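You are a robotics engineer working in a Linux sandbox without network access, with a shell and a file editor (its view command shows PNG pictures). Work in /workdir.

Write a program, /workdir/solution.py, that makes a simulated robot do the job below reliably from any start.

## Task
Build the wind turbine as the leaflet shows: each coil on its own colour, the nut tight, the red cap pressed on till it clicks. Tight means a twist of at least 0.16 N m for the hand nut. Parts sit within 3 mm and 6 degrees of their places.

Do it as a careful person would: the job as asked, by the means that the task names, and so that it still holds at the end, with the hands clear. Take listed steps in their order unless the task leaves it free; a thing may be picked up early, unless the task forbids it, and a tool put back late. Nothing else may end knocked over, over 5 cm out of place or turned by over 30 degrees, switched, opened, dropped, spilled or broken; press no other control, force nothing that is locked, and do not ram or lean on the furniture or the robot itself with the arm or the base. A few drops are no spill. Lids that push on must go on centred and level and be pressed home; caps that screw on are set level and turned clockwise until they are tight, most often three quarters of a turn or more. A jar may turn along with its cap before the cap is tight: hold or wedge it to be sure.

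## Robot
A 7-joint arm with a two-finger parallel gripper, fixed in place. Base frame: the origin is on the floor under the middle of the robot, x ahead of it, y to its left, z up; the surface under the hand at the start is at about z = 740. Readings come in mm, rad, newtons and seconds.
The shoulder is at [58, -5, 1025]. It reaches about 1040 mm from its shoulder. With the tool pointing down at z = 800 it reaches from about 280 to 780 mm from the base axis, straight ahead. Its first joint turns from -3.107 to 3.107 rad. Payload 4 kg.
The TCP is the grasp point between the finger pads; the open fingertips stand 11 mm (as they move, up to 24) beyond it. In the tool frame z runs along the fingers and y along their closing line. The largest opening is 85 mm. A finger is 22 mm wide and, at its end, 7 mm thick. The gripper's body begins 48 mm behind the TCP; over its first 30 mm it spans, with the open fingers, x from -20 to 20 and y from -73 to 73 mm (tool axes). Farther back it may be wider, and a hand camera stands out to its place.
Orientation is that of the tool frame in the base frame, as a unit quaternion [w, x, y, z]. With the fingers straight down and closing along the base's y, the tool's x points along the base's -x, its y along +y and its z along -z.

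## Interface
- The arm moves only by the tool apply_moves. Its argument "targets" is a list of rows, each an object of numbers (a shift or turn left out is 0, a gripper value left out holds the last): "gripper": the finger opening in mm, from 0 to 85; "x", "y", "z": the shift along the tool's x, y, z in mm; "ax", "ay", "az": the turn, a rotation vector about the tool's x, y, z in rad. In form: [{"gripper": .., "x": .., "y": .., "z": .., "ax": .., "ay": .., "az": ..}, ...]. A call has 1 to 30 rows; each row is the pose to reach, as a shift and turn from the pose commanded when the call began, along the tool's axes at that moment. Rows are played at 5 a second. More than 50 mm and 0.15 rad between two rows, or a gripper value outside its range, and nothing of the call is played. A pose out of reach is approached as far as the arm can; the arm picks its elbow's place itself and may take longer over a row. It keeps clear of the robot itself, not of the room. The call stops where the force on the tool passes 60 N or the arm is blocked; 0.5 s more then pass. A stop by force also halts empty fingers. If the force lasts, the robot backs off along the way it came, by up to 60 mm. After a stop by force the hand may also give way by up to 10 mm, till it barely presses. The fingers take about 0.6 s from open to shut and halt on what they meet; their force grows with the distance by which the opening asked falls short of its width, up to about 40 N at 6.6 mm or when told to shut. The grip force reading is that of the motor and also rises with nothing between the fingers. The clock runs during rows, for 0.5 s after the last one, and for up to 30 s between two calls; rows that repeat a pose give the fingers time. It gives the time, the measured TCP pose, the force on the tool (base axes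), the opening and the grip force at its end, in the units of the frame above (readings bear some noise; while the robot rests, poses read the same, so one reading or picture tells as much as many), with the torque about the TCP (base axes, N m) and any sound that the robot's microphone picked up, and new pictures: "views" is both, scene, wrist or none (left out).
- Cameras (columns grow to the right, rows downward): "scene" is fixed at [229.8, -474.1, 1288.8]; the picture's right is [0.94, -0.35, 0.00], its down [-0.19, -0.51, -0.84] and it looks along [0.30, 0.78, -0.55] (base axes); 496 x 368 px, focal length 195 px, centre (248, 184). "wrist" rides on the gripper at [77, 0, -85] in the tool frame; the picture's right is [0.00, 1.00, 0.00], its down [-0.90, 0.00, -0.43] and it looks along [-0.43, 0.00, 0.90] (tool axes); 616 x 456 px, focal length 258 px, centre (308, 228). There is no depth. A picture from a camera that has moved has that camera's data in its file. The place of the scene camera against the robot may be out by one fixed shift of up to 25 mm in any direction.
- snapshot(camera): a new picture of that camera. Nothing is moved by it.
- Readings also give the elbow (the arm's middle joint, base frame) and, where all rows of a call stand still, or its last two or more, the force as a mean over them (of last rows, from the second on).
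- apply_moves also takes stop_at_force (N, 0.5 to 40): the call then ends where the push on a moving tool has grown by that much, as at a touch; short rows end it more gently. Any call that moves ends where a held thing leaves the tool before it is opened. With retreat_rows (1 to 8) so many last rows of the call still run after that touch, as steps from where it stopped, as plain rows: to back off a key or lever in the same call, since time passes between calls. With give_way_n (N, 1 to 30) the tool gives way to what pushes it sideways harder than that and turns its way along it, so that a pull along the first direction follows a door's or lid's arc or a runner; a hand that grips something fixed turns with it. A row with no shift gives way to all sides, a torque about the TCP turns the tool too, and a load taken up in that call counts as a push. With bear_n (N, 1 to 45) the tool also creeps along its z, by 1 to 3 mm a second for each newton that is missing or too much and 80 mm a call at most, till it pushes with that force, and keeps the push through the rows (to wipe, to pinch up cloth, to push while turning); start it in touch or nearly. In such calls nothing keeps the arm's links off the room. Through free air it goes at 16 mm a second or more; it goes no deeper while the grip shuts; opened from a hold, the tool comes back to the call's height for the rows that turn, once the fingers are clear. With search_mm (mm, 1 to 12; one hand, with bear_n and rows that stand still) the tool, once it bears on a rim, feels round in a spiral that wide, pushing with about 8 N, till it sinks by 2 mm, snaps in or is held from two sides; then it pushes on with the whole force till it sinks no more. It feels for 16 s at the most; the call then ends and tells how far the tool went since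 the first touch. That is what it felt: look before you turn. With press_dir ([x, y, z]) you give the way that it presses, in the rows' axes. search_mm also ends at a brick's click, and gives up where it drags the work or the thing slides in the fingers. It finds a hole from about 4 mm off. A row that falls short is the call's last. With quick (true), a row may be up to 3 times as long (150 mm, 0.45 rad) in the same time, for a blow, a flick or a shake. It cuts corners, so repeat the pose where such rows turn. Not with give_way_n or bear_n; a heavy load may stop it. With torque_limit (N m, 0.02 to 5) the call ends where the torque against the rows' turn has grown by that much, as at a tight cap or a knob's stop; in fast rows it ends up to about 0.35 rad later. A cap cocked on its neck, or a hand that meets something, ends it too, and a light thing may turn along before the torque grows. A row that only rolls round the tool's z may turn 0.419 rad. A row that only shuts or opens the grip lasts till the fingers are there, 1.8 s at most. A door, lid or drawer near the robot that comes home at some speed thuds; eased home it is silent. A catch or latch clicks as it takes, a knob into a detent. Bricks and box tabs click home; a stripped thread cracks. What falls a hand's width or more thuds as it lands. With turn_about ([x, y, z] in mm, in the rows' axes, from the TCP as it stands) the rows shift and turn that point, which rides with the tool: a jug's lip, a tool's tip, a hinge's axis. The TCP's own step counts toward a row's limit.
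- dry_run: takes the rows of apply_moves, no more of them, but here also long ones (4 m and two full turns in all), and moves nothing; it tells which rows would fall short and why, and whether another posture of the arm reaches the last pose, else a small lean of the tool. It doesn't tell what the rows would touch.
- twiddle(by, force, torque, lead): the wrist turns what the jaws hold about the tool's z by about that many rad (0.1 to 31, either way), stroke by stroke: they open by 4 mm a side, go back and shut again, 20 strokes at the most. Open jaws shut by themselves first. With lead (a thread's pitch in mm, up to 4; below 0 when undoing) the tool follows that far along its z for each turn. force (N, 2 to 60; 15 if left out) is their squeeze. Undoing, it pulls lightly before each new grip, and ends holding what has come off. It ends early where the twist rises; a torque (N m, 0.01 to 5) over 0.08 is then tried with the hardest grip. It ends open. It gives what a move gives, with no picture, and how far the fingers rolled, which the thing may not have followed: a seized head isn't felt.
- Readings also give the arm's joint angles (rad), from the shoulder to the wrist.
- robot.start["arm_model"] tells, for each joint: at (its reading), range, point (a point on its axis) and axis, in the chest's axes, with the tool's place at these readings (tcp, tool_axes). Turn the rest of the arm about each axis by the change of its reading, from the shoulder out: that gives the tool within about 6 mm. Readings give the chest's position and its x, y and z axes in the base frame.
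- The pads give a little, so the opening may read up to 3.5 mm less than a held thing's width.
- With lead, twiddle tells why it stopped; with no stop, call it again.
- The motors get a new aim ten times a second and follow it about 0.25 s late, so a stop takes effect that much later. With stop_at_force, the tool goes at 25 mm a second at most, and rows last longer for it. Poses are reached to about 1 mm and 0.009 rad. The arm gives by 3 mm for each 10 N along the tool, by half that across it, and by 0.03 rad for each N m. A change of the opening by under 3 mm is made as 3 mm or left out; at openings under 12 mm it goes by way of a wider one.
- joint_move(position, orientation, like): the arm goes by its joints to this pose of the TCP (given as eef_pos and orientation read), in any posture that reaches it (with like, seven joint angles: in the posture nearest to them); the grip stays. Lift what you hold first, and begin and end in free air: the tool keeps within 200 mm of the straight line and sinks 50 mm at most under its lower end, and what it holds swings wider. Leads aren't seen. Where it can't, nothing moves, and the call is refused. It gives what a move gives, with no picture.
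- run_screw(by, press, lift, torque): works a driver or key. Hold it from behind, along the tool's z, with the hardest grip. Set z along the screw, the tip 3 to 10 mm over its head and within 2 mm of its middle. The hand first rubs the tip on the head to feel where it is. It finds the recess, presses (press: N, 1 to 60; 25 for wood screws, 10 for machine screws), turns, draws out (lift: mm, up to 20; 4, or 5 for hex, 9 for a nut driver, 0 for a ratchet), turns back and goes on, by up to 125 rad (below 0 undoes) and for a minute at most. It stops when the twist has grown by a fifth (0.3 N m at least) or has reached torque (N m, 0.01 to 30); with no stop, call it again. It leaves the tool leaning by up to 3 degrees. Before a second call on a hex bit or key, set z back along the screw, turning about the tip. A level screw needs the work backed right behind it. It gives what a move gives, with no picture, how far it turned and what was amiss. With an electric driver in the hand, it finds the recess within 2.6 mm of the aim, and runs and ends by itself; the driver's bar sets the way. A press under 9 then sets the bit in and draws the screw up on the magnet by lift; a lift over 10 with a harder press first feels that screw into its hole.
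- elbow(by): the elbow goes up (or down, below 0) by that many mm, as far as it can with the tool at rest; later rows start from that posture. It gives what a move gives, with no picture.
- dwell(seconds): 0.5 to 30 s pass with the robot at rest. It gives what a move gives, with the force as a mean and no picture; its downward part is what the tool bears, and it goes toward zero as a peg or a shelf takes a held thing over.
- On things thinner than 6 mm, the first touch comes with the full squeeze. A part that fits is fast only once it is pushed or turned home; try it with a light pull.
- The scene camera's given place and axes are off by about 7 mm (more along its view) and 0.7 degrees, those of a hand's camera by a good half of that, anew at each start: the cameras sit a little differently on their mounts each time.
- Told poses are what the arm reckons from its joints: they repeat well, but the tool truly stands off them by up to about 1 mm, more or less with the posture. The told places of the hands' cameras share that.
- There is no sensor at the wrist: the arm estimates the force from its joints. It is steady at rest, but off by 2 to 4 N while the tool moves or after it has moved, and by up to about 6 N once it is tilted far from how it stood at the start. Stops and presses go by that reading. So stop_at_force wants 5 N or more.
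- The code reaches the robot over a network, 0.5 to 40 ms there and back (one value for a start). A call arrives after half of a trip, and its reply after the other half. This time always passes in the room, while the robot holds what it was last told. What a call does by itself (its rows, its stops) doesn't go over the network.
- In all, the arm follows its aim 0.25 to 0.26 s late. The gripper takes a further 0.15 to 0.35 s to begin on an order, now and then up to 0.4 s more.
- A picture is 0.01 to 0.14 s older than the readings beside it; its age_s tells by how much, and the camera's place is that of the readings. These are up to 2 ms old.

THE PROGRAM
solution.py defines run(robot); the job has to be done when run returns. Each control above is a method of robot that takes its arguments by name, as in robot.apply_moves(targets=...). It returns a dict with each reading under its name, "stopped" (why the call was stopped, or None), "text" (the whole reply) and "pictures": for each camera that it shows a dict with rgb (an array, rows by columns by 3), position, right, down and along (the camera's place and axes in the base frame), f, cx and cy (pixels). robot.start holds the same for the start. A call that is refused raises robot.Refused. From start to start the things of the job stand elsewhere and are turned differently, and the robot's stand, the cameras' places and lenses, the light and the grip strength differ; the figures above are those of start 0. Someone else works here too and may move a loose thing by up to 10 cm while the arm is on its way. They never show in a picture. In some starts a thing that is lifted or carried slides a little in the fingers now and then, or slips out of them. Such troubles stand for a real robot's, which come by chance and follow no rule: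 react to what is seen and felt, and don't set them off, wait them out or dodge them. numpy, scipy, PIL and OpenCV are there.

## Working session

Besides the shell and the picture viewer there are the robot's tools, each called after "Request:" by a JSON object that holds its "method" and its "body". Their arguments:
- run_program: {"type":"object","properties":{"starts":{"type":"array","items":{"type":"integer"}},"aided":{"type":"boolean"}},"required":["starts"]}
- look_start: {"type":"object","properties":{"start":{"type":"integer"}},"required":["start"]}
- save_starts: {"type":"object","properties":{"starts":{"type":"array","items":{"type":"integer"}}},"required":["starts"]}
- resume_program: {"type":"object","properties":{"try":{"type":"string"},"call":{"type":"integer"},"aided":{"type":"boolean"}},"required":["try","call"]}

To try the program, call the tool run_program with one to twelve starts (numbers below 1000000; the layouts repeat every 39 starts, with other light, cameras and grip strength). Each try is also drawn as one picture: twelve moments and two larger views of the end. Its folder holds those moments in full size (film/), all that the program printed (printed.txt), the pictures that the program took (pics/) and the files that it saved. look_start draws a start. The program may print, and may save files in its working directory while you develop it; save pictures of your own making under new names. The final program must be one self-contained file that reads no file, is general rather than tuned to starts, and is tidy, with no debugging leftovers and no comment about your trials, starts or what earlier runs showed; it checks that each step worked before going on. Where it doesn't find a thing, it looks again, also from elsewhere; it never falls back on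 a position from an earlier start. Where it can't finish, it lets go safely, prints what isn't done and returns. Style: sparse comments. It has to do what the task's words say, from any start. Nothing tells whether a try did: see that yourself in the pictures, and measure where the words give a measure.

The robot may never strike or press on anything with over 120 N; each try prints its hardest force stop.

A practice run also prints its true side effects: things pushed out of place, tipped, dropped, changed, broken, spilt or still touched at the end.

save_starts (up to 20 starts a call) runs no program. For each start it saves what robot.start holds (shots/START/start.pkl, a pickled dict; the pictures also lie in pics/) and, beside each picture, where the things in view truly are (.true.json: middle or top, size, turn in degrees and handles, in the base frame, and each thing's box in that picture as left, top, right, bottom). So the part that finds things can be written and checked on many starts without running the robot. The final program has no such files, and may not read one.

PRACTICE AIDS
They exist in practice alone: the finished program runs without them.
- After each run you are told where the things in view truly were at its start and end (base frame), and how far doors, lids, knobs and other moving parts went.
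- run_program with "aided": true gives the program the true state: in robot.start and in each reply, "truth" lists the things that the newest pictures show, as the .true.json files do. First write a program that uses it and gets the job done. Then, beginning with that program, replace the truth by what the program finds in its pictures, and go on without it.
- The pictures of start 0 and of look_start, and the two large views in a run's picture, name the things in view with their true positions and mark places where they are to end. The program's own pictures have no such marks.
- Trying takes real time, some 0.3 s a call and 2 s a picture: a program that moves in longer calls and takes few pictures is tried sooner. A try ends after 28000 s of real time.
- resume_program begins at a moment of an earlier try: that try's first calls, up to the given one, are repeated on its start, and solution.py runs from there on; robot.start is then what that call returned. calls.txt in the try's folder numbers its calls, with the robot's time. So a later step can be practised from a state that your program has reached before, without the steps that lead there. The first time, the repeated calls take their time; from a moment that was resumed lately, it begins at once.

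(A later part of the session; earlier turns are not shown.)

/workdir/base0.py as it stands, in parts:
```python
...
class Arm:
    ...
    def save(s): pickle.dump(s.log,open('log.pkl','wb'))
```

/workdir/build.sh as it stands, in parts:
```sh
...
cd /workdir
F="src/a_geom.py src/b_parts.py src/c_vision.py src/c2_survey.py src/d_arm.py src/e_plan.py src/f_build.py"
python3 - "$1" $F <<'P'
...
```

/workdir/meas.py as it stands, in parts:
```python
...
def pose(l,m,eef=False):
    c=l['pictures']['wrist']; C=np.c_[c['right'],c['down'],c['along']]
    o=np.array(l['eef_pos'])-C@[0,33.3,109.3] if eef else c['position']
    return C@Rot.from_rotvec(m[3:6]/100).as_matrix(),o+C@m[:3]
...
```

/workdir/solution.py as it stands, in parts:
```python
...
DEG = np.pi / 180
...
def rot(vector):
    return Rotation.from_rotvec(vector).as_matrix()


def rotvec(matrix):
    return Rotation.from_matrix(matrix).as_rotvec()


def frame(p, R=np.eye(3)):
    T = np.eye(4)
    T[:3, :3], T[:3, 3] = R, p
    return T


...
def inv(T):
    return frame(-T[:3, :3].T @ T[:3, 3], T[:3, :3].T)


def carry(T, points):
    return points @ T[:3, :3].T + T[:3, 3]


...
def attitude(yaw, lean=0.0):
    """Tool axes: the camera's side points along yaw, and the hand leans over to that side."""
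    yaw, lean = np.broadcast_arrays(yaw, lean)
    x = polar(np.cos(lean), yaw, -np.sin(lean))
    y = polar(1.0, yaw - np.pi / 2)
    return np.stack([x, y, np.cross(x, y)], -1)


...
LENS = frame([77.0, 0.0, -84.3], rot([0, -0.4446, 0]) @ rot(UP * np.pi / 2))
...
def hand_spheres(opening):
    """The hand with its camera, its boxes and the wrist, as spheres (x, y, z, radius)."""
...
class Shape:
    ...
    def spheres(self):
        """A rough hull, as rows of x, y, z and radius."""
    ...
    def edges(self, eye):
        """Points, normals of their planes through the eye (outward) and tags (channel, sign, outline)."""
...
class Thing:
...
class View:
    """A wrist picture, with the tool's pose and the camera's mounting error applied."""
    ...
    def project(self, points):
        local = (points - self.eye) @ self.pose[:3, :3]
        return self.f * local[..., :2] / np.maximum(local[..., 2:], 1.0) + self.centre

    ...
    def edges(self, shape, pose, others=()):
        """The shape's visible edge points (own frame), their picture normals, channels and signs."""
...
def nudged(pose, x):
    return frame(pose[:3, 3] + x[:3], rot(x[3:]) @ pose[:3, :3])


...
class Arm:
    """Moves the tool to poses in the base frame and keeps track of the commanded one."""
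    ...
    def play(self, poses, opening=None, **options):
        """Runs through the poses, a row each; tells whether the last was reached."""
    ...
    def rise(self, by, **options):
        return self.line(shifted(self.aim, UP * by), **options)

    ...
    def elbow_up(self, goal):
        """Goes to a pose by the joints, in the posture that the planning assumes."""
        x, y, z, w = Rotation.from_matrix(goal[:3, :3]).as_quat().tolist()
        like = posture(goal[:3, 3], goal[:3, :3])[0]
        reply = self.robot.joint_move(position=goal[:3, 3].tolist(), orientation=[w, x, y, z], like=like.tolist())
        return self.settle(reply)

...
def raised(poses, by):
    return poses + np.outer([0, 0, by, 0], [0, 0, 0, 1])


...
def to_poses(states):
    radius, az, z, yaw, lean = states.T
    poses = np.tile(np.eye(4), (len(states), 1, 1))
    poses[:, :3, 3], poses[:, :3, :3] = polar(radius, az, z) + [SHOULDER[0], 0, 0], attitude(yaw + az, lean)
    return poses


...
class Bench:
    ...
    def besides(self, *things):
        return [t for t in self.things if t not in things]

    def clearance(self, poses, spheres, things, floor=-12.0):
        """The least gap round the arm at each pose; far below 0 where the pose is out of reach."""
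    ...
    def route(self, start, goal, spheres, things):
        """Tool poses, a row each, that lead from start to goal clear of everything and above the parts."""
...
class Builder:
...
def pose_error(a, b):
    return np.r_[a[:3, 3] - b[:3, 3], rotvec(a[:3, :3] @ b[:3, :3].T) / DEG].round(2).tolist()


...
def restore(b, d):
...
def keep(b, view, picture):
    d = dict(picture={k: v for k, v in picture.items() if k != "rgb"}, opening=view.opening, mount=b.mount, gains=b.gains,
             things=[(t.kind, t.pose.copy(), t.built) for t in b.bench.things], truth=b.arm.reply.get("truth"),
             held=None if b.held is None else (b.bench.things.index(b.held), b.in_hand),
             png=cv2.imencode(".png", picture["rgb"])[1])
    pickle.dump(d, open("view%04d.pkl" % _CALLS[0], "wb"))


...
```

```bash
cd /workdir && cat runs/009_start3/log.txt | cut -c1-260; tail -3 runs/009_start3/replies.txt | cut -c1-900
```

```text
[3 8s 8r] travel 5 rows to [ 428.53  -44.43 1040.     44.43  -25.  ]
[5 10s 12r]    pic [1.28, 0.15, -0.35, -0.02, -0.02, 0.19] q [-1.1  0.1 -0.   1.8 -0.4  1.   1.3] F [0.2 2.4 0.5]
[5 10s 12r] travel 10 rows to [ 310.06   -9.28 1040.      9.28  -25.  ]
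[7 15s 17r]    pic [-0.11, 0.39, 1.11, 0.28, -0.08, 0.08] q [-0.3 -0.3  0.   2.2 -0.2  0.8  0.4] F [ 0.6 -1.3  0.2]
[7 15s 17r] travel 9 rows to [ 365.56   33.17 1040.    -33.17  -25.  ]
[9 18s 21r]    pic [0.9, 0.01, 0.01, -0.21, -0.08, 0.0] q [-0.2 -0.1 -1.   2.   0.3  0.9 -1. ] F [ 0.  -1.4 -0.3]
[9 18s 21r] elbow [-0.2  -0.06 -0.98  2.01  0.34  0.88 -0.96] [29.9, -2.0, 1445.1]
[10 19s 22r] SHORT None clock: 19.3 | eef_pos: [366.6, 200.2, 1040.2] | orientation: [0.002, 0.976, 0.0, 0.217] | ft_force: [-0.1, -1.5, -0.2] | wrist_torque: [0.13, -0.03, -0.02] | grip_width: 85.1 | grip_force: 0.0 | joint angles: [-0.201, -0.058, -0.979, 2.
[10 19s 22r]   -> [-0.2  -0.06 -0.98  2.01  0.34  0.88 -0.96] [29.9, -2.0, 1445.1] [0. 0. 0.]
[10 19s 22r] travel 9 rows to [ 544.18   55.78 1040.    -55.78  -25.  ]
[12 22s 26r]    pic [0.18, -0.46, 0.07, 0.04, 0.03, -0.11] q [ 0.7  0.6 -0.9  1.4  0.9  1.4 -1.7] F [ 0.6 -0.2 -0.9]
[12 22s 26r] elbow [ 0.69  0.59 -0.88  1.38  0.9   1.4  -1.66] [242.0, 140.0, 1377.1]
[13 24s 27r] SHORT None clock: 24.5 | eef_pos: [366.0, 449.7, 1040.2] | orientation: [-0.001, 0.976, -0.001, 0.216] | ft_force: [2.0, 0.5, -1.2] | wrist_torque: [-0.36, 0.09, -0.04] | grip_width: 85.1 | grip_force: 0.1 | joint angles: [0.995, 0.464, -0.318, 1.
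[13 24s 27r]   -> [ 1.    0.46 -0.32  1.4   0.6   1.22 -1.46] [165.9, 153.0, 1401.9] [0. 0. 0.]
[13 24s 28r] travel 8 rows to [ 692.23   40.55 1040.    -40.55  -25.  ]
[15 28s 32r]    pic [0.65, -0.53, 0.19, 0.11, 0.05, -0.11] q [ 0.7  0.8 -0.3  0.9  0.6  1.3 -1. ] F [ 0.3 -0.7  1.8]
[15 28s 32r] travel 9 rows to [ 562.74   20.82 1040.    -20.82  -25.  ]
[17 31s 36r]    pic [0.64, 0.44, -0.34, 0.09, 0.0, -0.1] q [ 0.2  0.4 -0.3  1.5  0.4  0.9 -0.7] F [ 0.7 -0.7 -0.6]
[17 31s 36r] travel 9 rows to [ 528.37   -5.43 1040.      5.43  -25.  ]
[19 34s 40r]    pic [0.18, -0.17, 0.94, -0.02, -0.02, 0.06] q [-0.4  0.3 -0.4  1.7  0.1  0.8  0. ] F [-2.  -0.9 -0.1]
[19 34s 40r] elbow [-0.4   0.27 -0.35  1.67  0.08  0.78  0.04] [160.0, -48.9, 1431.0]
[20 35s 42r] SHORT None clock: 35.1 | eef_pos: [585.7, -49.8, 1041.1] | orientation: [-0.001, 0.976, 0.0, 0.216] | ft_force: [-1.9, -1.0, -0.1] | wrist_torque: [-0.02, -0.22, 0.07] | grip_width: 85.1 | grip_force: 0.2 | joint angles: [-0.403, 0.272, -0.353, 1.
[20 35s 42r]   -> [-0.4   0.27 -0.35  1.67  0.08  0.78  0.04] [160.0, -48.9, 1431.0] [0. 0. 0.]
[20 35s 42r] travel 9 rows to [ 605.54  -29.7  1040.     29.7   -25.  ]
[22 38s 46r]    pic [0.63, -0.12, 0.7, -0.27, -0.1, 0.19] q [-0.9  0.5 -0.4  1.3 -0.1  1.   0.6] F [-0.6  0.4 -0.3]
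[22 38s 50r] calibrated [ 3.16  1.32  0.31  0.14  0.5  -0.11] [588.55 147.15 740.  ] -0.09402827376847102 0.2505110257841663 5
[22 38s 58r] elbow [-0.88  0.5  -0.38  1.34 -0.06  0.95  0.61] [183.0, -159.1, 1394.1]
[23 52s 70r] SHORT None clock: 51.9 | eef_pos: [586.2, -299.8, 1040.9] | orientation: [0.001, 0.976, 0.002, 0.217] | ft_force: [-0.7, -0.6, -2.2] | wrist_torque: [-0.2, -0.47, 0.1] | grip_width: 85.1 | grip_force: 0.1 | joint angles: [-0.709, 0.476, -0.091, 1.
[23 52s 70r]   -> [-0.71  0.48 -0.09  1.35 -0.26  0.97  0.75] [201.8, -129.0, 1398.9] [0. 0. 0.]
[23 52s 70r] travel 23 rows to [494.71  29.97 928.   -14.42 -25.  ]
[25 58s 76r]    pic [0.29, -0.15, 0.13, -0.18, -0.1, -0.19] q [ 0.6  0.3 -0.   2.   0.4  0.4 -0.6] F [-0.9 -1.7 -0.6]
[25 58s 77r] travel 26 rows to [640.31  11.   893.    94.56   0.  ]
[27 65s 86r]    pic [0.1, 0.19, -0.94, 0.14, 0.16, 0.03] q [ 0.   1.  -0.5  0.9  0.4  1.4  1.4] F [ 0.6  0.8 -2.2]
[27 65s 86r] elbow [ 0.01  0.98 -0.51  0.88  0.42  1.37  1.44] [407.1, -4.0, 1262.9]
[28 66s 88r] SHORT None clock: 66.5 | eef_pos: [687.9, 122.8, 892.1] | orientation: [-0.003, 0.605, 0.796, 0.001] | ft_force: [-0.5, -0.5, -0.6] | wrist_torque: [-0.03, 0.02, -0.17] | grip_width: 85.1 | grip_force: 0.0 | joint angles: [0.147, 0.929, -0.112, 0.
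[28 66s 88r]   -> [ 0.15  0.93 -0.11  0.89  0.09  1.33  1.61] [393.9, 44.1, 1277.0] [0. 0. 0.]
[28 66s 88r] travel 21 rows to [532.17  18.87 863.   136.68  30.  ]
[30 72s 96r]    pic [0.11, -0.02, 0.37, -0.09, -0.01, 0.36] q [0.6 0.6 0.  1.9 0.9 0.6 1.4] F [ 0.3 -0.5 -0.3]
[30 72s 96r] travel 20 rows to [629.13  23.13 863.   142.43   0.  ]
[32 78s 103r]    pic [0.54, -0.45, -0.47, -0.04, -0.25, -0.11] q [ 0.3  0.9 -0.3  1.   0.2  1.2  2.4] F [-0.4 -2.3  0.1]
[32 78s 103r] travel 46 rows to [461.84  21.89 893.   -96.33   0.  ]
[35 90s 115r]    pic [-0.25, 0.1, 0.39, 0.09, 0.2, -0.12] q [ 0.8  0.6  0.6  1.7 -0.4  1.  -1.4] F [ 0.4 -1.2  0. ]
[35 90s 116r] elbow [ 0.76  0.56  0.58  1.7  -0.36  0.99 -1.35] [228.8, 152.1, 1378.9]
[36 91s 117r] SHORT None clock: 90.9 | eef_pos: [487.8, 172.6, 893.1] | orientation: [0.001, 0.796, -0.605, -0.002] | ft_force: [-0.2, 0.1, 0.0] | wrist_torque: [-0.15, -0.1, -0.04] | grip_width: 85.1 | grip_force: 0.1 | joint angles: [0.658, 0.538, 0.419, 1.7
[36 91s 117r]   -> [ 0.66  0.54  0.42  1.7  -0.26  0.96 -1.44] [235.9, 128.9, 1385.2] [0. 0. 0.]
[36 91s 117r] travel 16 rows to [ 518.16   13.64  863.   -138.08   30.  ]
[38 96s 123r]    pic [-0.53, -0.21, 0.03, 0.13, -0.21, -0.09] q [ 0.2  0.6  0.3  1.9 -1.1  0.7 -1.2] F [-0.2 -0.5 -1. ]
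[38 96s 123r] calibrated [ 1.72 -0.08 -0.46  0.27  0.42 -0.12] [590.55 149.01 740.94] -0.08404860621174065 0.37875924310471953 11
[38 96s 139r]    base [590.55 149.01 740.94] -0.1 0.99
[38 96s 139r]    cover disc [527.24 598.26 740.94] -49.0 0.92
[38 96s 139r]    pegged disc [609.   -93.4  740.94] -34.1 0.99
[38 96s 139r]    magnet disc [605.68 358.54 740.94] -43.0 0.98
[38 96s 139r]    scoop [ 439.12 -216.12  740.94] 170.6 0.81
[38 96s 139r]    scoop [ 544.32 -252.15  740.94] -162.2 0.8
[38 96s 139r]    scoop [379.21 -94.95 740.94] -78.4 0.73
[38 96s 139r]    scoop [ 448.21 -130.16  740.94] -92.6 0.65
[38 96s 139r]    scoop [367.49   1.59 740.94] -44.2 0.63
[38 96s 139r]    scoop [444.27  26.29 740.94] -104.7 0.62
[38 96s 139r]    bearing [348.43 116.95 740.94] -0.0 1.0
[38 96s 139r]    bearing [372.34 491.01 740.94] -0.0 1.0
[38 96s 139r]    yellow coil [441.64 104.3  740.94] -0.0 1.0
[38 96s 139r]    blue coil [461.43 224.68 740.94] -0.0 0.99
[38 96s 139r]    yellow coil [381.39 306.44 740.94] -0.0 0.98
[38 96s 139r]    blue coil [459.55 300.58 740.94] -0.0 0.97
[38 96s 139r]    cap [ 652.62 -265.07  740.94] -0.0 0.97
[38 96s 139r]    red coil [431.75 404.34 740.94] -0.0 0.96
[38 96s 139r]    red coil [366.   387.29 740.94] -0.0 0.96
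[38 96s 139r]    nut [ 581.86 -357.41  740.94] -0.0 0.79
[38 96s 139r]    bush [403.58 196.52 740.94] -0.0 0.61
[38 96s 139r] CHECKPOINT before yellow coil
[38 96s 140r] choose yellow coil 12.0 10 options
[38 96s 141r] travel 34 rows to [398.68  15.59 850.4   34.41  18.  ]
[41 122s 175r]    pic [0.17, -0.08, 0.32, 0.04, 0.32, -0.14] q [ 0.3  0.7 -0.1  1.7  0.2  1.1  0.3] F [ 0.1 -0.9 -0.4]
[41 122s 175r]    sight yellow coil [0.77, 0.37, 0.0, 0.0, 0.0, 0.0] 0.89 55
[43 124s 179r]    pic [-0.01, -0.25, 0.77, 0.03, -0.1, 0.3] q [ 0.3  0.7 -0.1  1.7  0.2  1.   0.3] F [-1.   0.2  1.1]
[43 124s 179r]    sight yellow coil [0.18, -0.06, 0.0, 0.0, 0.0, 0.0] 0.94 55
[45 128s 185r]    grip 36.1 40.0 [-1.3 -0.7  1.8]
[46 129s 187r]    pic [0.65, 0.01, -0.78, 0.04, -0.04, -0.23] q [ 0.3  0.8 -0.1  1.7  0.2  0.9  0.3] F [-1.3 -0.8  1.8]
[46 129s 187r]    taken [-0.43, 0.35, 0.11, -0.0, -0.0, -0.0] 0.76 46
[47 131s 191r] travel 18 rows to [607.22  14.59 810.37  55.33  18.  ]
[48 135s 199r] SHORT stopped in row 16: the force on the tool passed its limit at 67 N (the readings are from after the stop); the commanded pose is now the measured one clock: 134.8 | eef_pos: [647.1, 147.8, 954.5] | orientation: [0.081, 0.807, 0.572, -0.124]
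[48 135s 199r] TROUBLE the arm was held up on its way
46 apply_moves {'targets': 1, 'views': 'wrist'} clock: 129.1 | eef_pos: [444.9, 107.5, 767.6] | orientation: [0.065, 0.896, 0.416, -0.141] | ft_force: [-1.3, -0.8, 1.8] | mean force: [-1.39, -0.74, 1.9] | wrist_torque: [0.01, -0.21, 0.13] | grip_width: 36.1 | grip_force: 40.5 | joint angles: [0.333, 0.799, -0.075, 1.731, 0.248, 0.909, 0.295] | elbow: [346.0, 92.9, 1319.0] | joints allow a turn about the tool's z of: [4.538, -3.491] | chest position: [0.1, -0.2, 1025.0] | chest axes: [[1.0, 0.0, 0.0], [0.0, 1.0, 0.0], [0.0, 0.0, 1.0]]
47 apply_moves {'targets': 5} clock: 130.7 | eef_pos: [444.6, 108.1, 849.8] | orientation: [0.065, 0.896, 0.416, -0.141] | ft_force: [-1.4, -0.3, -2.0] | wrist_torque: [0.01, -0.05, 0.02] | grip_width: 36.1 | grip_force: 39.7 | joint angles: [0.318, 0.651, -0.098, 1.681, 0.22, 1.105, 0.335] | elbow: [303.0, 73.8, 1360.1] | joints allow a turn about the tool's z of: [4.712, -3.665] | chest position: [0.1, -0.2, 1025.0] | chest axes: [[1.0, 0.0, 0.0], [0.0, 1.0, 0.0], [0.0, 0.0, 1.0]]
48 apply_moves {'targets': 18} clock: 134.8 | eef_pos: [647.1, 147.8, 954.5] | orientation: [0.081, 0.807, 0.572, -0.124] | ft_force: [-4.6, -1.5, 2.1] | wrist_torque: [0.05, 0.23, -0.14] | grip_width: 36.1 | grip_force: 40.3 | joint angles: [0.319, 0.981, -0.134, 0.627, 0.326, 1.745, 0.85] | elbow: [393.0, 104.0, 1260.1] | joints allow a turn about the tool's z of: [4.189, -2.269] | chest position: [-0.1, -0.3, 1025.0] | chest axes: [[1.0, 0.0, 0.0002], [0.0, 1.0, 0.0001], [-0.0002, -0.0001, 1.0]] | stops so far: 1, the hardest at 67 N | stopped in row 16: the force on the tool passed its limit at 67 N (the readings are from after the stop); the commanded pose is now the measured one
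```

View /workdir/runs/009_start3/film.png

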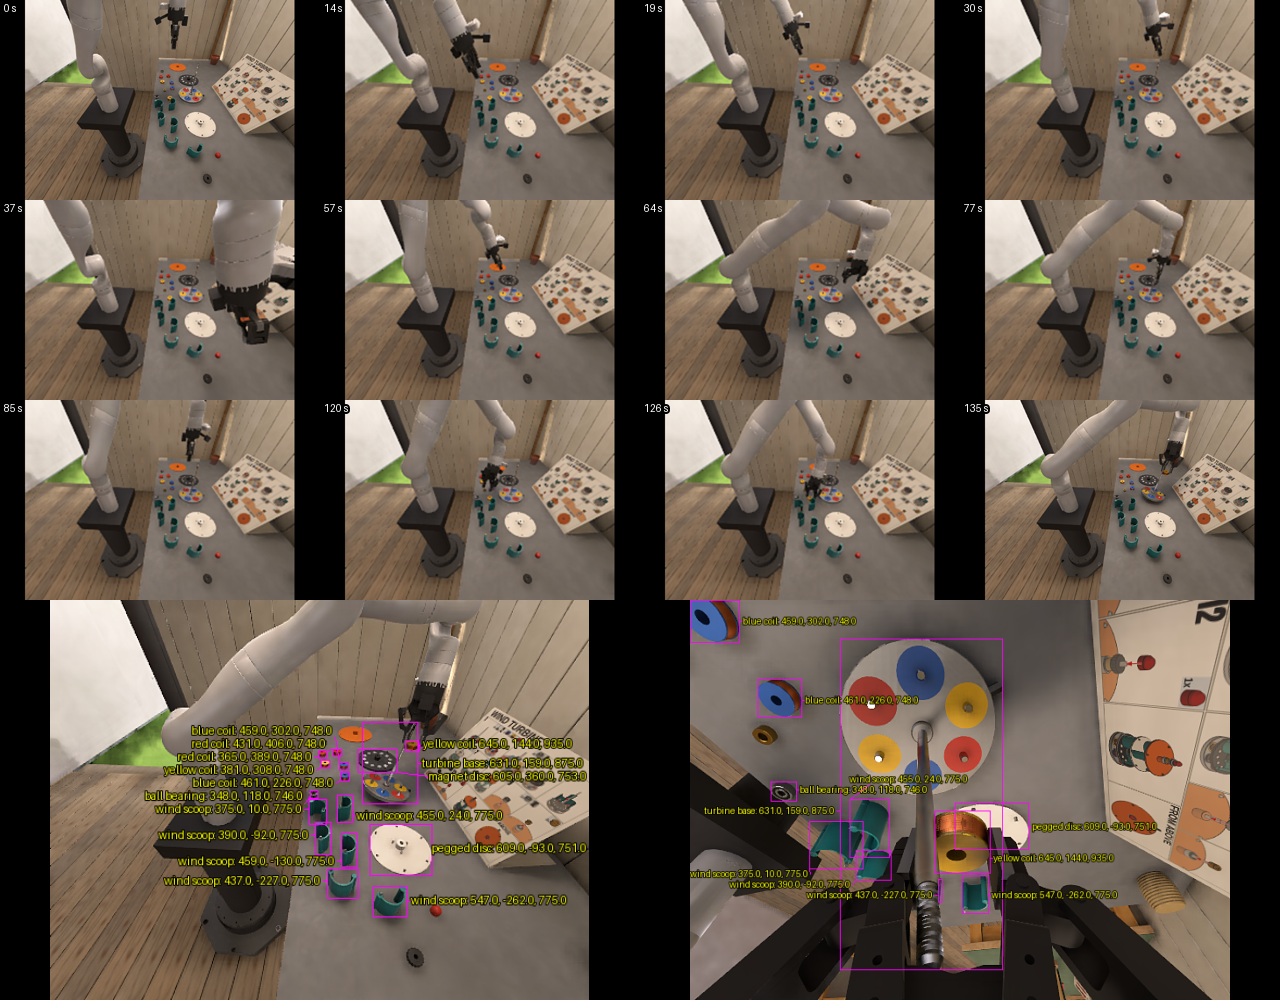

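```bash
cd /workdir && cat > lib.py <<'E'
import pickle,sys,time,os,glob
exec(''.join(open(f'/workdir/src/{n}.py').read()+'\n' for n in ('a_geom','b_parts','c_vision','c2_survey','d_arm','e_plan','f_build','z_debug')))
def log(*a): print(*a)
class Dummy: pass
def load_state(f):
    b=Builder.__new__(Builder); b.arm=Dummy(); b.held=None; restore(b,pickle.load(open(f,'rb'))); return b
def load_view(run,n):
    d=pickle.load(open(f'/workdir/runs/{run}/view{n:04d}.pkl','rb'))
    p=dict(d['picture'],rgb=cv2.imdecode(d['png'],1)); v=View(p,d['opening'],d['mount'],d['gains']); v.raw=p['rgb']
    T=[]
    for k,P,bu in d['things']:
        t=Thing(k,P); t.built=bu; T.append(t)
    return v,T,d
def overlay(v,things,others=None,box=None,k=2):
    im=cv2.resize(v.raw,None,fx=k,fy=k,interpolation=cv2.INTER_CUBIC)
    for t in things:
        pts,_,_,_=v.edges(t.shape,t.pose,[o for o in (others or things) if o is not t])
        for u in (v.project(carry(t.pose,pts))+.5)*k-.5: cv2.circle(im,tuple((u*16).astype(int).tolist()),12,(0,255,0),-1,cv2.LINE_AA,4)
    if box: im=im[box[1]*k:box[3]*k,box[0]*k:box[2]*k]
    return im
def show(ims,cols=2,name='v/a.png'):
    h=max(i.shape[0] for i in ims); w=max(i.shape[1] for i in ims)
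    ims=[np.pad(i,((0,h-i.shape[0]),(0,w-i.shape[1]),(0,0))) for i in ims]
    while len(ims)%cols: ims.append(ims[0]*0)
    Image.fromarray(np.vstack([np.hstack(ims[i:i+cols]) for i in range(0,len(ims),cols)])).save('/workdir/'+name)
E
cat > t0.py <<'E'
from lib import *
b=load_state(glob.glob('states/*')[0]); v,T,d=load_view('009_start3',46)
b.bench.things=T; part=T[d['held'][0]]; H=d['held'][1]
start=raised(v.tool,82)
goal=to_poses(np.array([[607.22,14.59*DEG,810.37,55.33*DEG,18*DEG]]))[0]
hull=part.shape.spheres(); sp=np.vstack([hand_spheres(36),np.c_[carry(H,hull[:,:3]),hull[:,3]]])
P=np.array(b.bench.route(start,goal,sp,b.bench.besides(part)))
print(len(sp))
for p,c,c2 in zip(P,b.bench.clearance(P,sp,b.bench.besides(part)),b.bench.clearance(P,sp,b.bench.besides(part),67)): print(p[:3,3],round(c,1),round(c2,1))
E
python3 t0.py; grep '^10 ' runs/009_start3/replies.txt | cut -c450-900
cp solution.py /tmp/keep.py
python3 - <<'E'
s=open('/workdir/solution.py').read()
s+='''

def run(robot):
    a=Arm(robot); rng=np.random.default_rng(0)
    a.rise(1080-a.aim[2,3]); a.elbow_up(frame([450,-100,1080],attitude(0,0)))
    out=[]; aim=a.aim.copy()
    def go(T,n=1,rest=0,tag="",**k):
        a.aim=aim.copy()
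        d,turn=T[:3,3]-aim[:3,3],rotvec(T[:3,:3]@aim[:3,:3].T)
        a.play([frame(aim[:3,3]+d*t,rot(turn*t)@aim[:3,:3]) for t in np.arange(1,n+1)/n]+[T]*rest,**k)
        aim[:]=T
        c=robot.snapshot(camera="wrist")["pictures"]["wrist"]
        C=frame(c["position"],Rotation.from_matrix(np.c_[c["right"],c["down"],c["along"]]).as_matrix())@inv(LENS)
        log(tag,n,"step",np.r_[d,turn/DEG].round(2).tolist(),"eef",pose_error(a.pose,T),"cam",pose_error(C,T))
    N=lambda *x: nudged(aim,np.array(x,float)*[1,1,1,DEG,DEG,DEG])
    go(N(0,0,0,0,0,0))
    go(N(0,0,-150,0,0,0),5); go(N(0,0,0,0,0,0)); go(N(0,0,0,0,0,0),5)
    for i in range(3): go(N(0,0,-10,0,0,0),1)
    go(N(0,0,10,0,0,0)); go(N(10,0,0,0,0,0)); go(N(-10,0,0,0,0,0)); go(N(0,10,0,0,0,0)); go(N(0,-10,0,0,0,0))
    go(N(0.4,0,-6,0,0,0)); go(N(0.4,0,-6,0,0,0)); go(N(0,0.4,-6,0,0,0.2)); go(N(0,0.4,-6,0,0,0.2)); go(N(0,0,-6,0,0,0.2))
    go(N(0,0,0,0,0,2)); go(N(0,0,0,0,0,-2)); go(N(0,0,0,0,0,-2));go(N(0,0,0,0,0,2))
    go(N(0,0,-20,0,0,0),8,stop_at_force=10); go(N(0,0,20,0,0,0),8)
    go(N(0,0,0,0,0,60),9); go(N(0,0,0,0,0,0),2); go(N(0,0,-20,0,0,0),4); go(N(0,0,0,0,0,-60),9,2); go(N(0,0,20,0,0,0),4)
    go(N(0,-150,0,0,0,0),4); go(N(0,0,0,0,0,0),2); go(N(0,0,-5,0,0,0),1);go(N(0,150,0,0,0,0),4,2); go(N(0,0,5,0,0,0),1)
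'''
open('/workdir/solution.py','w').write(s)
E
```

```text
191
[445.61 107.45 877.45] 30.0 30.0
[445.61 107.45 905.28] 30.0 30.0
[445.61 107.45 933.11] 30.0 30.0
[445.61 107.45 960.94] 30.0 30.0
[445.61 107.45 960.94] 30.0 30.0
[479.16 115.51 960.94] 30.0 30.0
[512.76 123.38 960.94] 25.7 25.7
[546.41 131.06 960.94] 2.9 2.9
[580.11 138.55 960.94] -5.2 -5.2
[613.85 145.85 960.94] -10.5 -10.5
[647.64 152.96 960.94] 14.4 14.4
[647.64 152.96 960.94] 14.4 14.4
[647.64 152.96 930.82] 10.2 10.2
[647.64 152.96 900.71] 10.2 10.2
[647.64 152.96 870.6 ] 10.2 10.2
[647.64 152.96 840.48] 10.2 3.6
[647.64 152.96 810.37] 10.2 -26.5
[647.64 152.96 810.37] 10.2 -26.5
 0.0], [0.0, 0.0, 1.0]]
```

Request:
{"method": "run_program", "body": {"starts": [3], "aided": true}}

```text
start 3: the program ran to its end; ended at 47 s after 68 calls; force stops 0; side effects: none; picture: runs/010_start3/film.png
truly, at the start (base frame, mm): turbine base middle [597.0, 150.0, 864.0], turned -90.0 degrees; red coil middle [365.0, 389.0, 748.0], turned 159.0 degrees; yellow coil middle [381.0, 308.0, 748.0], turned -52.0 degrees; blue coil middle [461.0, 226.0, 748.0], turned -79.0 degrees; red coil middle [431.0, 406.0, 748.0], turned -162.0 degrees; yellow coil middle [441.0, 105.0, 748.0], turned 20.0 degrees; blue coil middle [459.0, 302.0, 748.0], turned -79.0 degrees; ball bearing middle [348.0, 118.0, 746.0], turned 131.0 degrees; magnet disc middle [605.0, 360.0, 753.0], turned -73.0 degrees; wind scoop middle [375.0, 10.0, 775.0], turned -43.0 degrees; wind scoop middle [390.0, -92.0, 775.0], turned -78.0 degrees; wind scoop middle [437.0, -227.0, 775.0], turned 171.0 degrees; wind scoop middle [455.0, 24.0, 775.0], turned -105.0 degrees; wind scoop middle [459.0, -130.0,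 775.0], turned -92.0 degrees; wind scoop middle [547.0, -262.0, 775.0], turned -162.0 degrees; pegged disc middle [609.0, -93.0, 751.0], turned -34.0 degrees
truly, at the end (base frame, mm): turbine base middle [597.0, 150.0, 864.0], turned -90.0 degrees; red coil middle [365.0, 389.0, 748.0], turned 159.0 degrees; yellow coil middle [381.0, 308.0, 748.0], turned -52.0 degrees; red coil middle [431.0, 406.0, 748.0], turned -162.0 degrees; yellow coil middle [441.0, 105.0, 748.0], turned 20.0 degrees; ball bearing middle [348.0, 118.0, 746.0], turned 131.0 degrees; wind scoop middle [375.0, 10.0, 775.0], turned -43.0 degrees; wind scoop middle [390.0, -92.0, 775.0], turned -78.0 degrees; wind scoop middle [437.0, -227.0, 775.0], turned 171.0 degrees; wind scoop middle [455.0, 24.0, 775.0], turned -105.0 degrees; wind scoop middle [459.0, -130.0, 775.0], turned -92.0 degrees; wind scoop middle [547.0, -262.0, 775.0], turned -162.0 degrees; pegged disc middle [609.0, -93.0, 751.0], turned -34.0 degrees; brass collar middle [403.0, 197.0, 746.0], turned -155.0 degrees; hand nut middle [581.0, -356.0, 747.0], turned -176.0 degrees; rain cap middle [652.0, -265.0, 750.0], turned 101.0 degrees
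```

```bash
cd /workdir && cut -d']' -f2- runs/010_start3/log.txt
```

```text
  1 step [0.0, 0.0, 0.0, 0.0, 0.0, 0.0] eef [0.1, 0.2, 0.4, -0.11, 0.0, 0.11] cam [0.56, 0.08, 0.43, -0.12, -0.02, 0.09]
  5 step [0.0, 0.0, -150.0, 0.0, 0.0, 0.0] eef [0.9, 0.3, 0.3, 0.0, 0.11, 0.11] cam [1.46, 0.25, 0.52, -0.1, 0.05, 0.07]
  1 step [0.0, 0.0, 0.0, 0.0, 0.0, 0.0] eef [0.9, 0.2, 0.0, -0.11, 0.0, 0.11] cam [1.51, 0.24, 0.07, -0.1, 0.01, 0.06]
  5 step [0.0, 0.0, 0.0, 0.0, 0.0, 0.0] eef [0.9, 0.2, 0.1, -0.11, 0.0, 0.11] cam [1.62, 0.24, 0.16, -0.11, 0.01, 0.06]
  1 step [0.0, 0.0, -10.0, 0.0, 0.0, 0.0] eef [0.0, 0.0, -0.8, 0.0, 0.11, 0.11] cam [0.32, 0.01, -0.44, -0.12, 0.07, 0.07]
  1 step [0.0, 0.0, -10.0, 0.0, 0.0, 0.0] eef [0.6, -0.1, 0.2, -0.11, 0.0, 0.11] cam [1.09, -0.31, 0.19, -0.12, 0.03, 0.09]
  1 step [0.0, 0.0, -10.0, 0.0, 0.0, 0.0] eef [0.5, 0.1, 0.0, 0.0, 0.0, 0.0] cam [1.24, -0.27, 0.23, -0.11, 0.06, 0.06]
  1 step [0.0, 0.0, 10.0, 0.0, 0.0, 0.0] eef [0.7, 0.0, 0.2, -0.11, -0.11, -0.0] cam [1.1, -0.03, 0.09, -0.13, -0.05, 0.09]
  1 step [10.0, 0.0, 0.0, 0.0, 0.0, 0.0] eef [0.9, 0.4, 0.3, -0.11, 0.11, 0.0] cam [1.6, 0.23, 0.37, -0.11, 0.09, 0.06]
  1 step [-10.0, 0.0, 0.0, 0.0, 0.0, 0.0] eef [0.9, -0.1, 0.2, -0.11, -0.11, -0.0] cam [1.58, -0.1, 0.31, -0.13, -0.03, 0.06]
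  1 step [0.0, 10.0, 0.0, 0.0, 0.0, 0.0] eef [0.2, -0.6, -0.1, -0.11, 0.0, 0.11] cam [0.69, -0.63, 0.1, -0.15, 0.03, 0.07]
  1 step [0.0, -10.0, 0.0, 0.0, 0.0, 0.0] eef [0.1, 0.1, 0.4, 0.0, -0.0, 0.11] cam [0.43, 0.12, 0.55, -0.08, -0.0, 0.1]
  1 step [0.4, 0.0, -6.0, 0.0, 0.0, 0.0] eef [0.1, 0.4, 0.5, -0.11, 0.0, 0.11] cam [0.67, 0.04, 0.71, -0.1, 0.04, 0.06]
  1 step [0.4, 0.0, -6.0, 0.0, 0.0, 0.0] eef [0.4, 0.4, 0.3, 0.0, 0.0, 0.0] cam [0.93, 0.05, 0.24, -0.1, 0.07, 0.05]
  1 step [0.0, 0.4, -6.0, 0.0, 0.0, 0.2] eef [0.9, -0.0, 0.3, -0.11, -0.12, 0.49] cam [1.12, -0.41, 0.38, -0.15, -0.06, 0.37]
  1 step [0.0, 0.4, -6.0, 0.0, -0.0, 0.2] eef [0.7, 0.5, -0.2, -0.11, -0.12, 0.29] cam [1.19, 0.48, 0.21, -0.14, -0.04, 0.19]
  1 step [0.0, 0.0, -6.0, -0.0, 0.0, 0.2] eef [0.2, -0.2, 0.0, -0.11, -0.12, -0.03] cam [0.8, -0.29, 0.1, -0.14, -0.04, -0.03]
  1 step [0.0, 0.0, 0.0, 0.0, 0.0, 2.0] eef [0.3, -0.5, -0.1, -0.11, -0.12, 0.38] cam [0.68, -0.53, 0.3, -0.17, -0.05, 0.34]
  1 step [0.0, 0.0, 0.0, -0.0, -0.0, -2.0] eef [0.3, -0.3, -0.2, -0.11, -0.12, 0.43] cam [0.83, -0.41, -0.03, -0.13, -0.06, 0.44]
  1 step [0.0, 0.0, 0.0, -0.0, -0.0, -2.0] eef [0.3, -0.1, -0.2, -0.0, -0.11, 0.25] cam [0.92, -0.15, -0.1, -0.1, -0.04, 0.2]
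  1 step [0.0, 0.0, 0.0, -0.0, 0.0, 2.0] eef [0.3, -0.3, -0.2, -0.11, -0.12, 0.2] cam [0.82, -0.42, 0.07, -0.12, -0.06, 0.23]
  8 step [0.0, 0.0, -20.0, 0.0, 0.0, 0.0] eef [0.9, -0.1, 0.7, 0.0, -0.0, 0.2] cam [1.43, -0.36, 0.46, -0.1, 0.0, 0.2]
  8 step [0.0, 0.0, 20.0, 0.0, 0.0, 0.0] eef [0.4, -0.0, 0.3, -0.11, -0.12, 0.2] cam [1.03, -0.09, 0.27, -0.11, -0.06, 0.21]
  9 step [0.0, 0.0, 0.0, 0.0, 0.0, 60.0] eef [0.6, -0.1, 0.0, -0.27, -0.07, 0.3] cam [1.44, -0.21, 0.2, -0.34, -0.08, 0.18]
  2 step [0.0, 0.0, 0.0, 0.0, 0.0, 0.0] eef [0.5, 0.3, 0.3, -0.27, -0.07, 0.04] cam [1.4, 0.08, 0.39, -0.33, -0.09, 0.06]
  4 step [0.0, 0.0, -20.0, 0.0, 0.0, 0.0] eef [0.5, 0.2, -0.2, -0.27, -0.07, 0.04] cam [1.1, -0.1, 0.01, -0.33, -0.04, 0.03]
  9 step [0.0, 0.0, 0.0, -0.0, -0.0, -60.0] eef [0.8, -0.1, -0.2, 0.0, -0.12, 0.32] cam [1.48, -0.42, -0.09, -0.03, -0.03, 0.33]
  4 step [0.0, 0.0, 20.0, 0.0, 0.0, 0.0] eef [1.4, -0.1, 1.0, 0.0, -0.12, 0.32] cam [1.61, -0.12, 0.9, -0.02, -0.12, 0.34]
  4 step [0.0, -150.0, 0.0, 0.0, 0.0, 0.0] eef [0.9, 0.7, 0.6, 0.0, -0.12, 0.32] cam [1.7, 0.56, 0.6, -0.01, -0.04, 0.36]
  2 step [0.0, 0.0, 0.0, 0.0, 0.0, 0.0] eef [1.0, -0.2, 0.5, 0.0, -0.12, 0.32] cam [1.73, -0.51, 0.87, -0.03, -0.06, 0.32]
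  1 step [0.0, 0.0, -5.0, 0.0, 0.0, 0.0] eef [1.4, -0.3, 0.5, 0.12, -0.12, 0.32] cam [1.77, -0.37, 0.42, 0.01, -0.02, 0.33]
  4 step [0.0, 150.0, 0.0, 0.0, 0.0, 0.0] eef [0.6, 0.0, 0.6, 0.0, -0.0, 0.32] cam [0.99, 0.05, 0.8, -0.03, -0.04, 0.36]
  1 step [0.0, 0.0, 5.0, 0.0, 0.0, 0.0] eef [0.8, -0.3, -0.1, 0.0, -0.12, 0.32] cam [1.22, -0.18, 0.18, -0.0, -0.06, 0.33]
```

```bash
cd /workdir && python3 - <<'E'
s=open('/tmp/keep.py').read()
s+='''

def run(robot):
    a=Arm(robot); rng=np.random.default_rng(0)
    a.rise(1080-a.aim[2,3]); a.elbow_up(frame([450,-100,1000],attitude(0.5,0)))
    aim=a.aim.copy(); R=aim[:3,:3].copy(); p0=aim[:3,3].copy()
    def seq(tag,steps,n=1,rest=0,**k):
        E=[]
        for st in steps:
            T=aim@frame(st); a.aim=aim.copy()
            a.play([aim@frame(np.array(st)*t) for t in np.arange(1,n+1)/n]+[T]*rest,**k); aim[:]=T
            E.append(R.T@(a.pose[:3,3]-T[:3,3]))
        E=np.array(E)
        log(tag)
        for i in range(3): log("   ",E[:,i].round(1).tolist())
    seq("x0.25",[(0.25,0,0)]*14); seq("y0.25",[(0,0.25,0)]*14)
    seq("x1.3",[(1.3,0,0)]*10); seq("x-2.3",[(-2.3,0,0)]*10); seq("x4.3",[(4.3,0,0)]*10); seq("x-9.3",[(-9.3,0,0)]*8)
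    seq("z2",[(0,0,2)]*12); seq("z-6",[(0,0,-6)]*10)
    seq("z10 n4",[(0,0,10)]*8,4,stop_at_force=10)
    seq("z-10 n4 rest",[(0,0,-10)]*8,4,3)
    seq("x0.25 give",[(0.25,0,0)]*10,give_way_n=20)
    seq("z3 give",[(0,0,3)]*10,give_way_n=20)
    seq("x0.25 z2 quick",[(0.25,0,-2)]*10,quick=True)
'''
open('/workdir/solution.py','w').write(s)
E
```

```text
(no output)
```

Request:
{"method": "run_program", "body": {"starts": [3], "aided": true}}

```text
start 3: the program ran to its end; ended at 119 s after 136 calls; force stops 0; side effects: none; picture: runs/011_start3/film.png
truly, at the start (base frame, mm): turbine base middle [597.0, 150.0, 864.0], turned -90.0 degrees; red coil middle [365.0, 389.0, 748.0], turned 159.0 degrees; yellow coil middle [381.0, 308.0, 748.0], turned -52.0 degrees; blue coil middle [461.0, 226.0, 748.0], turned -79.0 degrees; red coil middle [431.0, 406.0, 748.0], turned -162.0 degrees; yellow coil middle [441.0, 105.0, 748.0], turned 20.0 degrees; blue coil middle [459.0, 302.0, 748.0], turned -79.0 degrees; ball bearing middle [348.0, 118.0, 746.0], turned 131.0 degrees; magnet disc middle [605.0, 360.0, 753.0], turned -73.0 degrees; wind scoop middle [375.0, 10.0, 775.0], turned -43.0 degrees; wind scoop middle [390.0, -92.0, 775.0], turned -78.0 degrees; wind scoop middle [437.0, -227.0, 775.0], turned 171.0 degrees; wind scoop middle [455.0, 24.0, 775.0], turned -105.0 degrees; wind scoop middle [459.0, -130.0, 775.0], turned -92.0 degrees; wind scoop middle [547.0, -262.0, 775.0], turned -162.0 degrees; pegged disc middle [609.0, -93.0, 751.0], turned -34.0 degrees
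truly, at the end (base frame, mm): turbine base middle [597.0, 150.0, 864.0], turned -90.0 degrees; red coil middle [365.0, 389.0, 748.0], turned 159.0 degrees; yellow coil middle [381.0, 308.0, 748.0], turned -52.0 degrees; blue coil middle [461.0, 226.0, 748.0], turned -79.0 degrees; yellow coil middle [441.0, 105.0, 748.0], turned 20.0 degrees; blue coil middle [459.0, 302.0, 748.0], turned -79.0 degrees; ball bearing middle [348.0, 118.0, 746.0], turned 131.0 degrees; magnet disc middle [605.0, 360.0, 753.0], turned -73.0 degrees; wind scoop middle [375.0, 10.0, 775.0], turned -43.0 degrees; wind scoop middle [390.0, -92.0, 775.0], turned -78.0 degrees; wind scoop middle [437.0, -227.0, 775.0], turned 171.0 degrees; wind scoop middle [455.0, 24.0, 775.0], turned -105.0 degrees; wind scoop middle [459.0, -130.0, 775.0], turned -92.0 degrees; wind scoop middle [547.0, -262.0, 775.0], turned -162.0 degrees; pegged disc middle [609.0, -93.0, 751.0], turned -34.0 degrees; brass collar middle [403.0, 197.0, 746.0], turned -155.0 degrees
```

```bash
cd /workdir && cut -d']' -f2- runs/011_start3/log.txt
```

```text
 x0.25
     [-0.0, -0.3, -0.5, -0.8, 0.2, -0.2, -0.4, -0.7, -0.9, -0.2, -0.5, -0.7, -1.0, -1.2]
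     [-0.2, -0.2, -0.2, -0.2, -0.8, -0.8, -0.8, -0.8, -0.8, -0.3, -0.2, -0.2, -0.2, -0.2]
     [-0.1, -0.0, -0.0, -0.1, 0.1, 0.1, -0.0, -0.0, -0.0, 0.2, 0.2, 0.1, 0.2, 0.2]
 y0.25
     [-0.2, -0.2, -0.2, -0.2, -0.5, -0.5, -0.5, -0.5, -0.5, -0.1, -0.3, -0.2, -0.2, -0.2]
     [0.1, -0.2, -0.3, -0.7, -0.1, -0.3, -0.6, -0.8, -1.1, 0.1, -0.3, -0.5, -0.8, -1.0]
     [-0.0, -0.0, -0.1, -0.0, -0.0, 0.1, 0.1, 0.1, 0.1, 0.1, 0.2, 0.2, 0.2, 0.2]
 x1.3
     [-0.6, -0.5, -0.8, -0.3, -0.7, -0.8, -1.1, -0.4, -0.8, -0.5]
     [-0.6, -0.9, -0.5, -0.7, -0.3, -0.8, -0.2, -0.9, -0.4, -1.1]
     [-0.0, 0.1, 0.3, -0.0, -0.0, 0.1, -0.1, -0.3, -0.2, 0.2]
 x-2.3
     [-0.7, -0.6, -0.4, -0.8, -0.8, -0.6, -0.7, -0.7, -0.9, -1.0]
     [-0.6, -0.5, -0.7, -0.3, -0.6, -0.5, -0.5, -0.6, -0.4, -0.2]
     [0.1, -0.0, -0.3, -0.2, -0.1, -0.2, 0.0, -0.3, 0.4, 0.3]
 x4.3
     [-0.8, 0.1, -0.8, -0.4, -0.3, -0.2, -0.8, -0.9, -0.9, -0.2]
     [-1.1, -0.6, -0.6, -0.9, -1.0, -0.0, -1.0, -0.8, -0.9, -0.9]
     [0.6, -0.0, 0.1, -0.4, 0.7, -0.1, -0.4, -0.1, -0.5, -0.4]
 x-9.3
     [-0.6, -0.8, -0.6, -0.4, -0.9, -0.4, -0.4, -0.9]
     [-0.2, -0.6, -0.4, -1.1, -1.1, -0.9, -0.9, -0.8]
     [-0.0, 0.3, 0.2, 0.5, 0.5, 0.7, -0.3, 0.4]
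 z2
     [-0.4, -0.5, -0.4, -0.4, -0.2, -0.1, -0.5, -0.6, -0.4, -0.4, -0.3, -0.3]
     [-0.6, -0.5, -0.3, -0.7, -0.5, -0.5, -0.6, -0.6, -0.5, -0.5, -0.5, -0.9]
     [0.6, 0.6, -0.1, 0.2, 0.2, 0.3, 0.4, 0.5, 0.6, -0.1, 0.3, 0.6]
 z-6
     [-0.6, -0.6, -0.5, -0.3, -0.6, -0.9, -0.7, -0.9, -0.6, -1.2]
     [-0.7, -0.7, -0.7, -0.4, -0.6, -0.6, -0.8, -1.0, -0.8, -0.8]
     [-0.2, 0.5, 0.5, -0.0, 0.4, -0.1, 0.2, 0.1, 0.3, 0.3]
 z10 n4
     [-0.8, -0.3, -0.5, -1.0, -0.4, -0.4, -1.1, -0.1]
     [-0.5, -0.4, -0.2, -0.6, -0.0, -0.4, -0.6, -0.4]
     [0.4, 0.4, 0.4, -0.1, 0.2, 0.1, 0.5, 0.4]
 z-10 n4 rest
     [-0.5, -0.6, -0.9, -0.6, -0.8, -0.8, -0.9, -0.9]
     [-0.7, -0.8, -0.8, -0.7, -0.8, -0.7, -0.6, -0.7]
     [-0.1, 0.6, 0.6, -0.2, 0.5, 0.7, -0.1, 0.1]
 x0.25 give
     [-0.5, -0.8, -1.1, -1.3, -1.6, -0.5, -0.8, -1.1, -1.2, -1.3]
     [-0.5, -0.5, -0.5, -0.5, -0.5, -0.0, -0.1, -0.1, -0.8, -1.0]
     [0.1, 0.1, -0.0, 0.1, 0.1, 0.4, 0.5, 0.4, 0.3, 0.1]
 z3 give
     [-1.2, -0.9, -1.3, -1.0, -0.7, -0.8, -0.7, -0.6, -0.5, -0.8]
     [-0.9, -0.6, -1.0, -0.8, -0.5, -0.4, -0.3, -0.2, -0.4, -0.7]
     [0.6, 0.1, 0.6, 0.3, 0.4, 0.5, 0.9, 0.5, 0.4, 0.5]
 x0.25 z2 quick
     [-1.2, -1.4, -0.4, -0.9, -1.2, -1.5, -1.2, -1.6, -1.3, -1.6]
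     [-0.6, -0.6, -0.1, -0.1, -0.2, 0.1, -1.0, -1.0, -0.7, -0.6]
     [0.3, 0.1, -0.1, -0.0, 0.5, 0.4, 0.4, -0.0, 0.5, 0.2]
```

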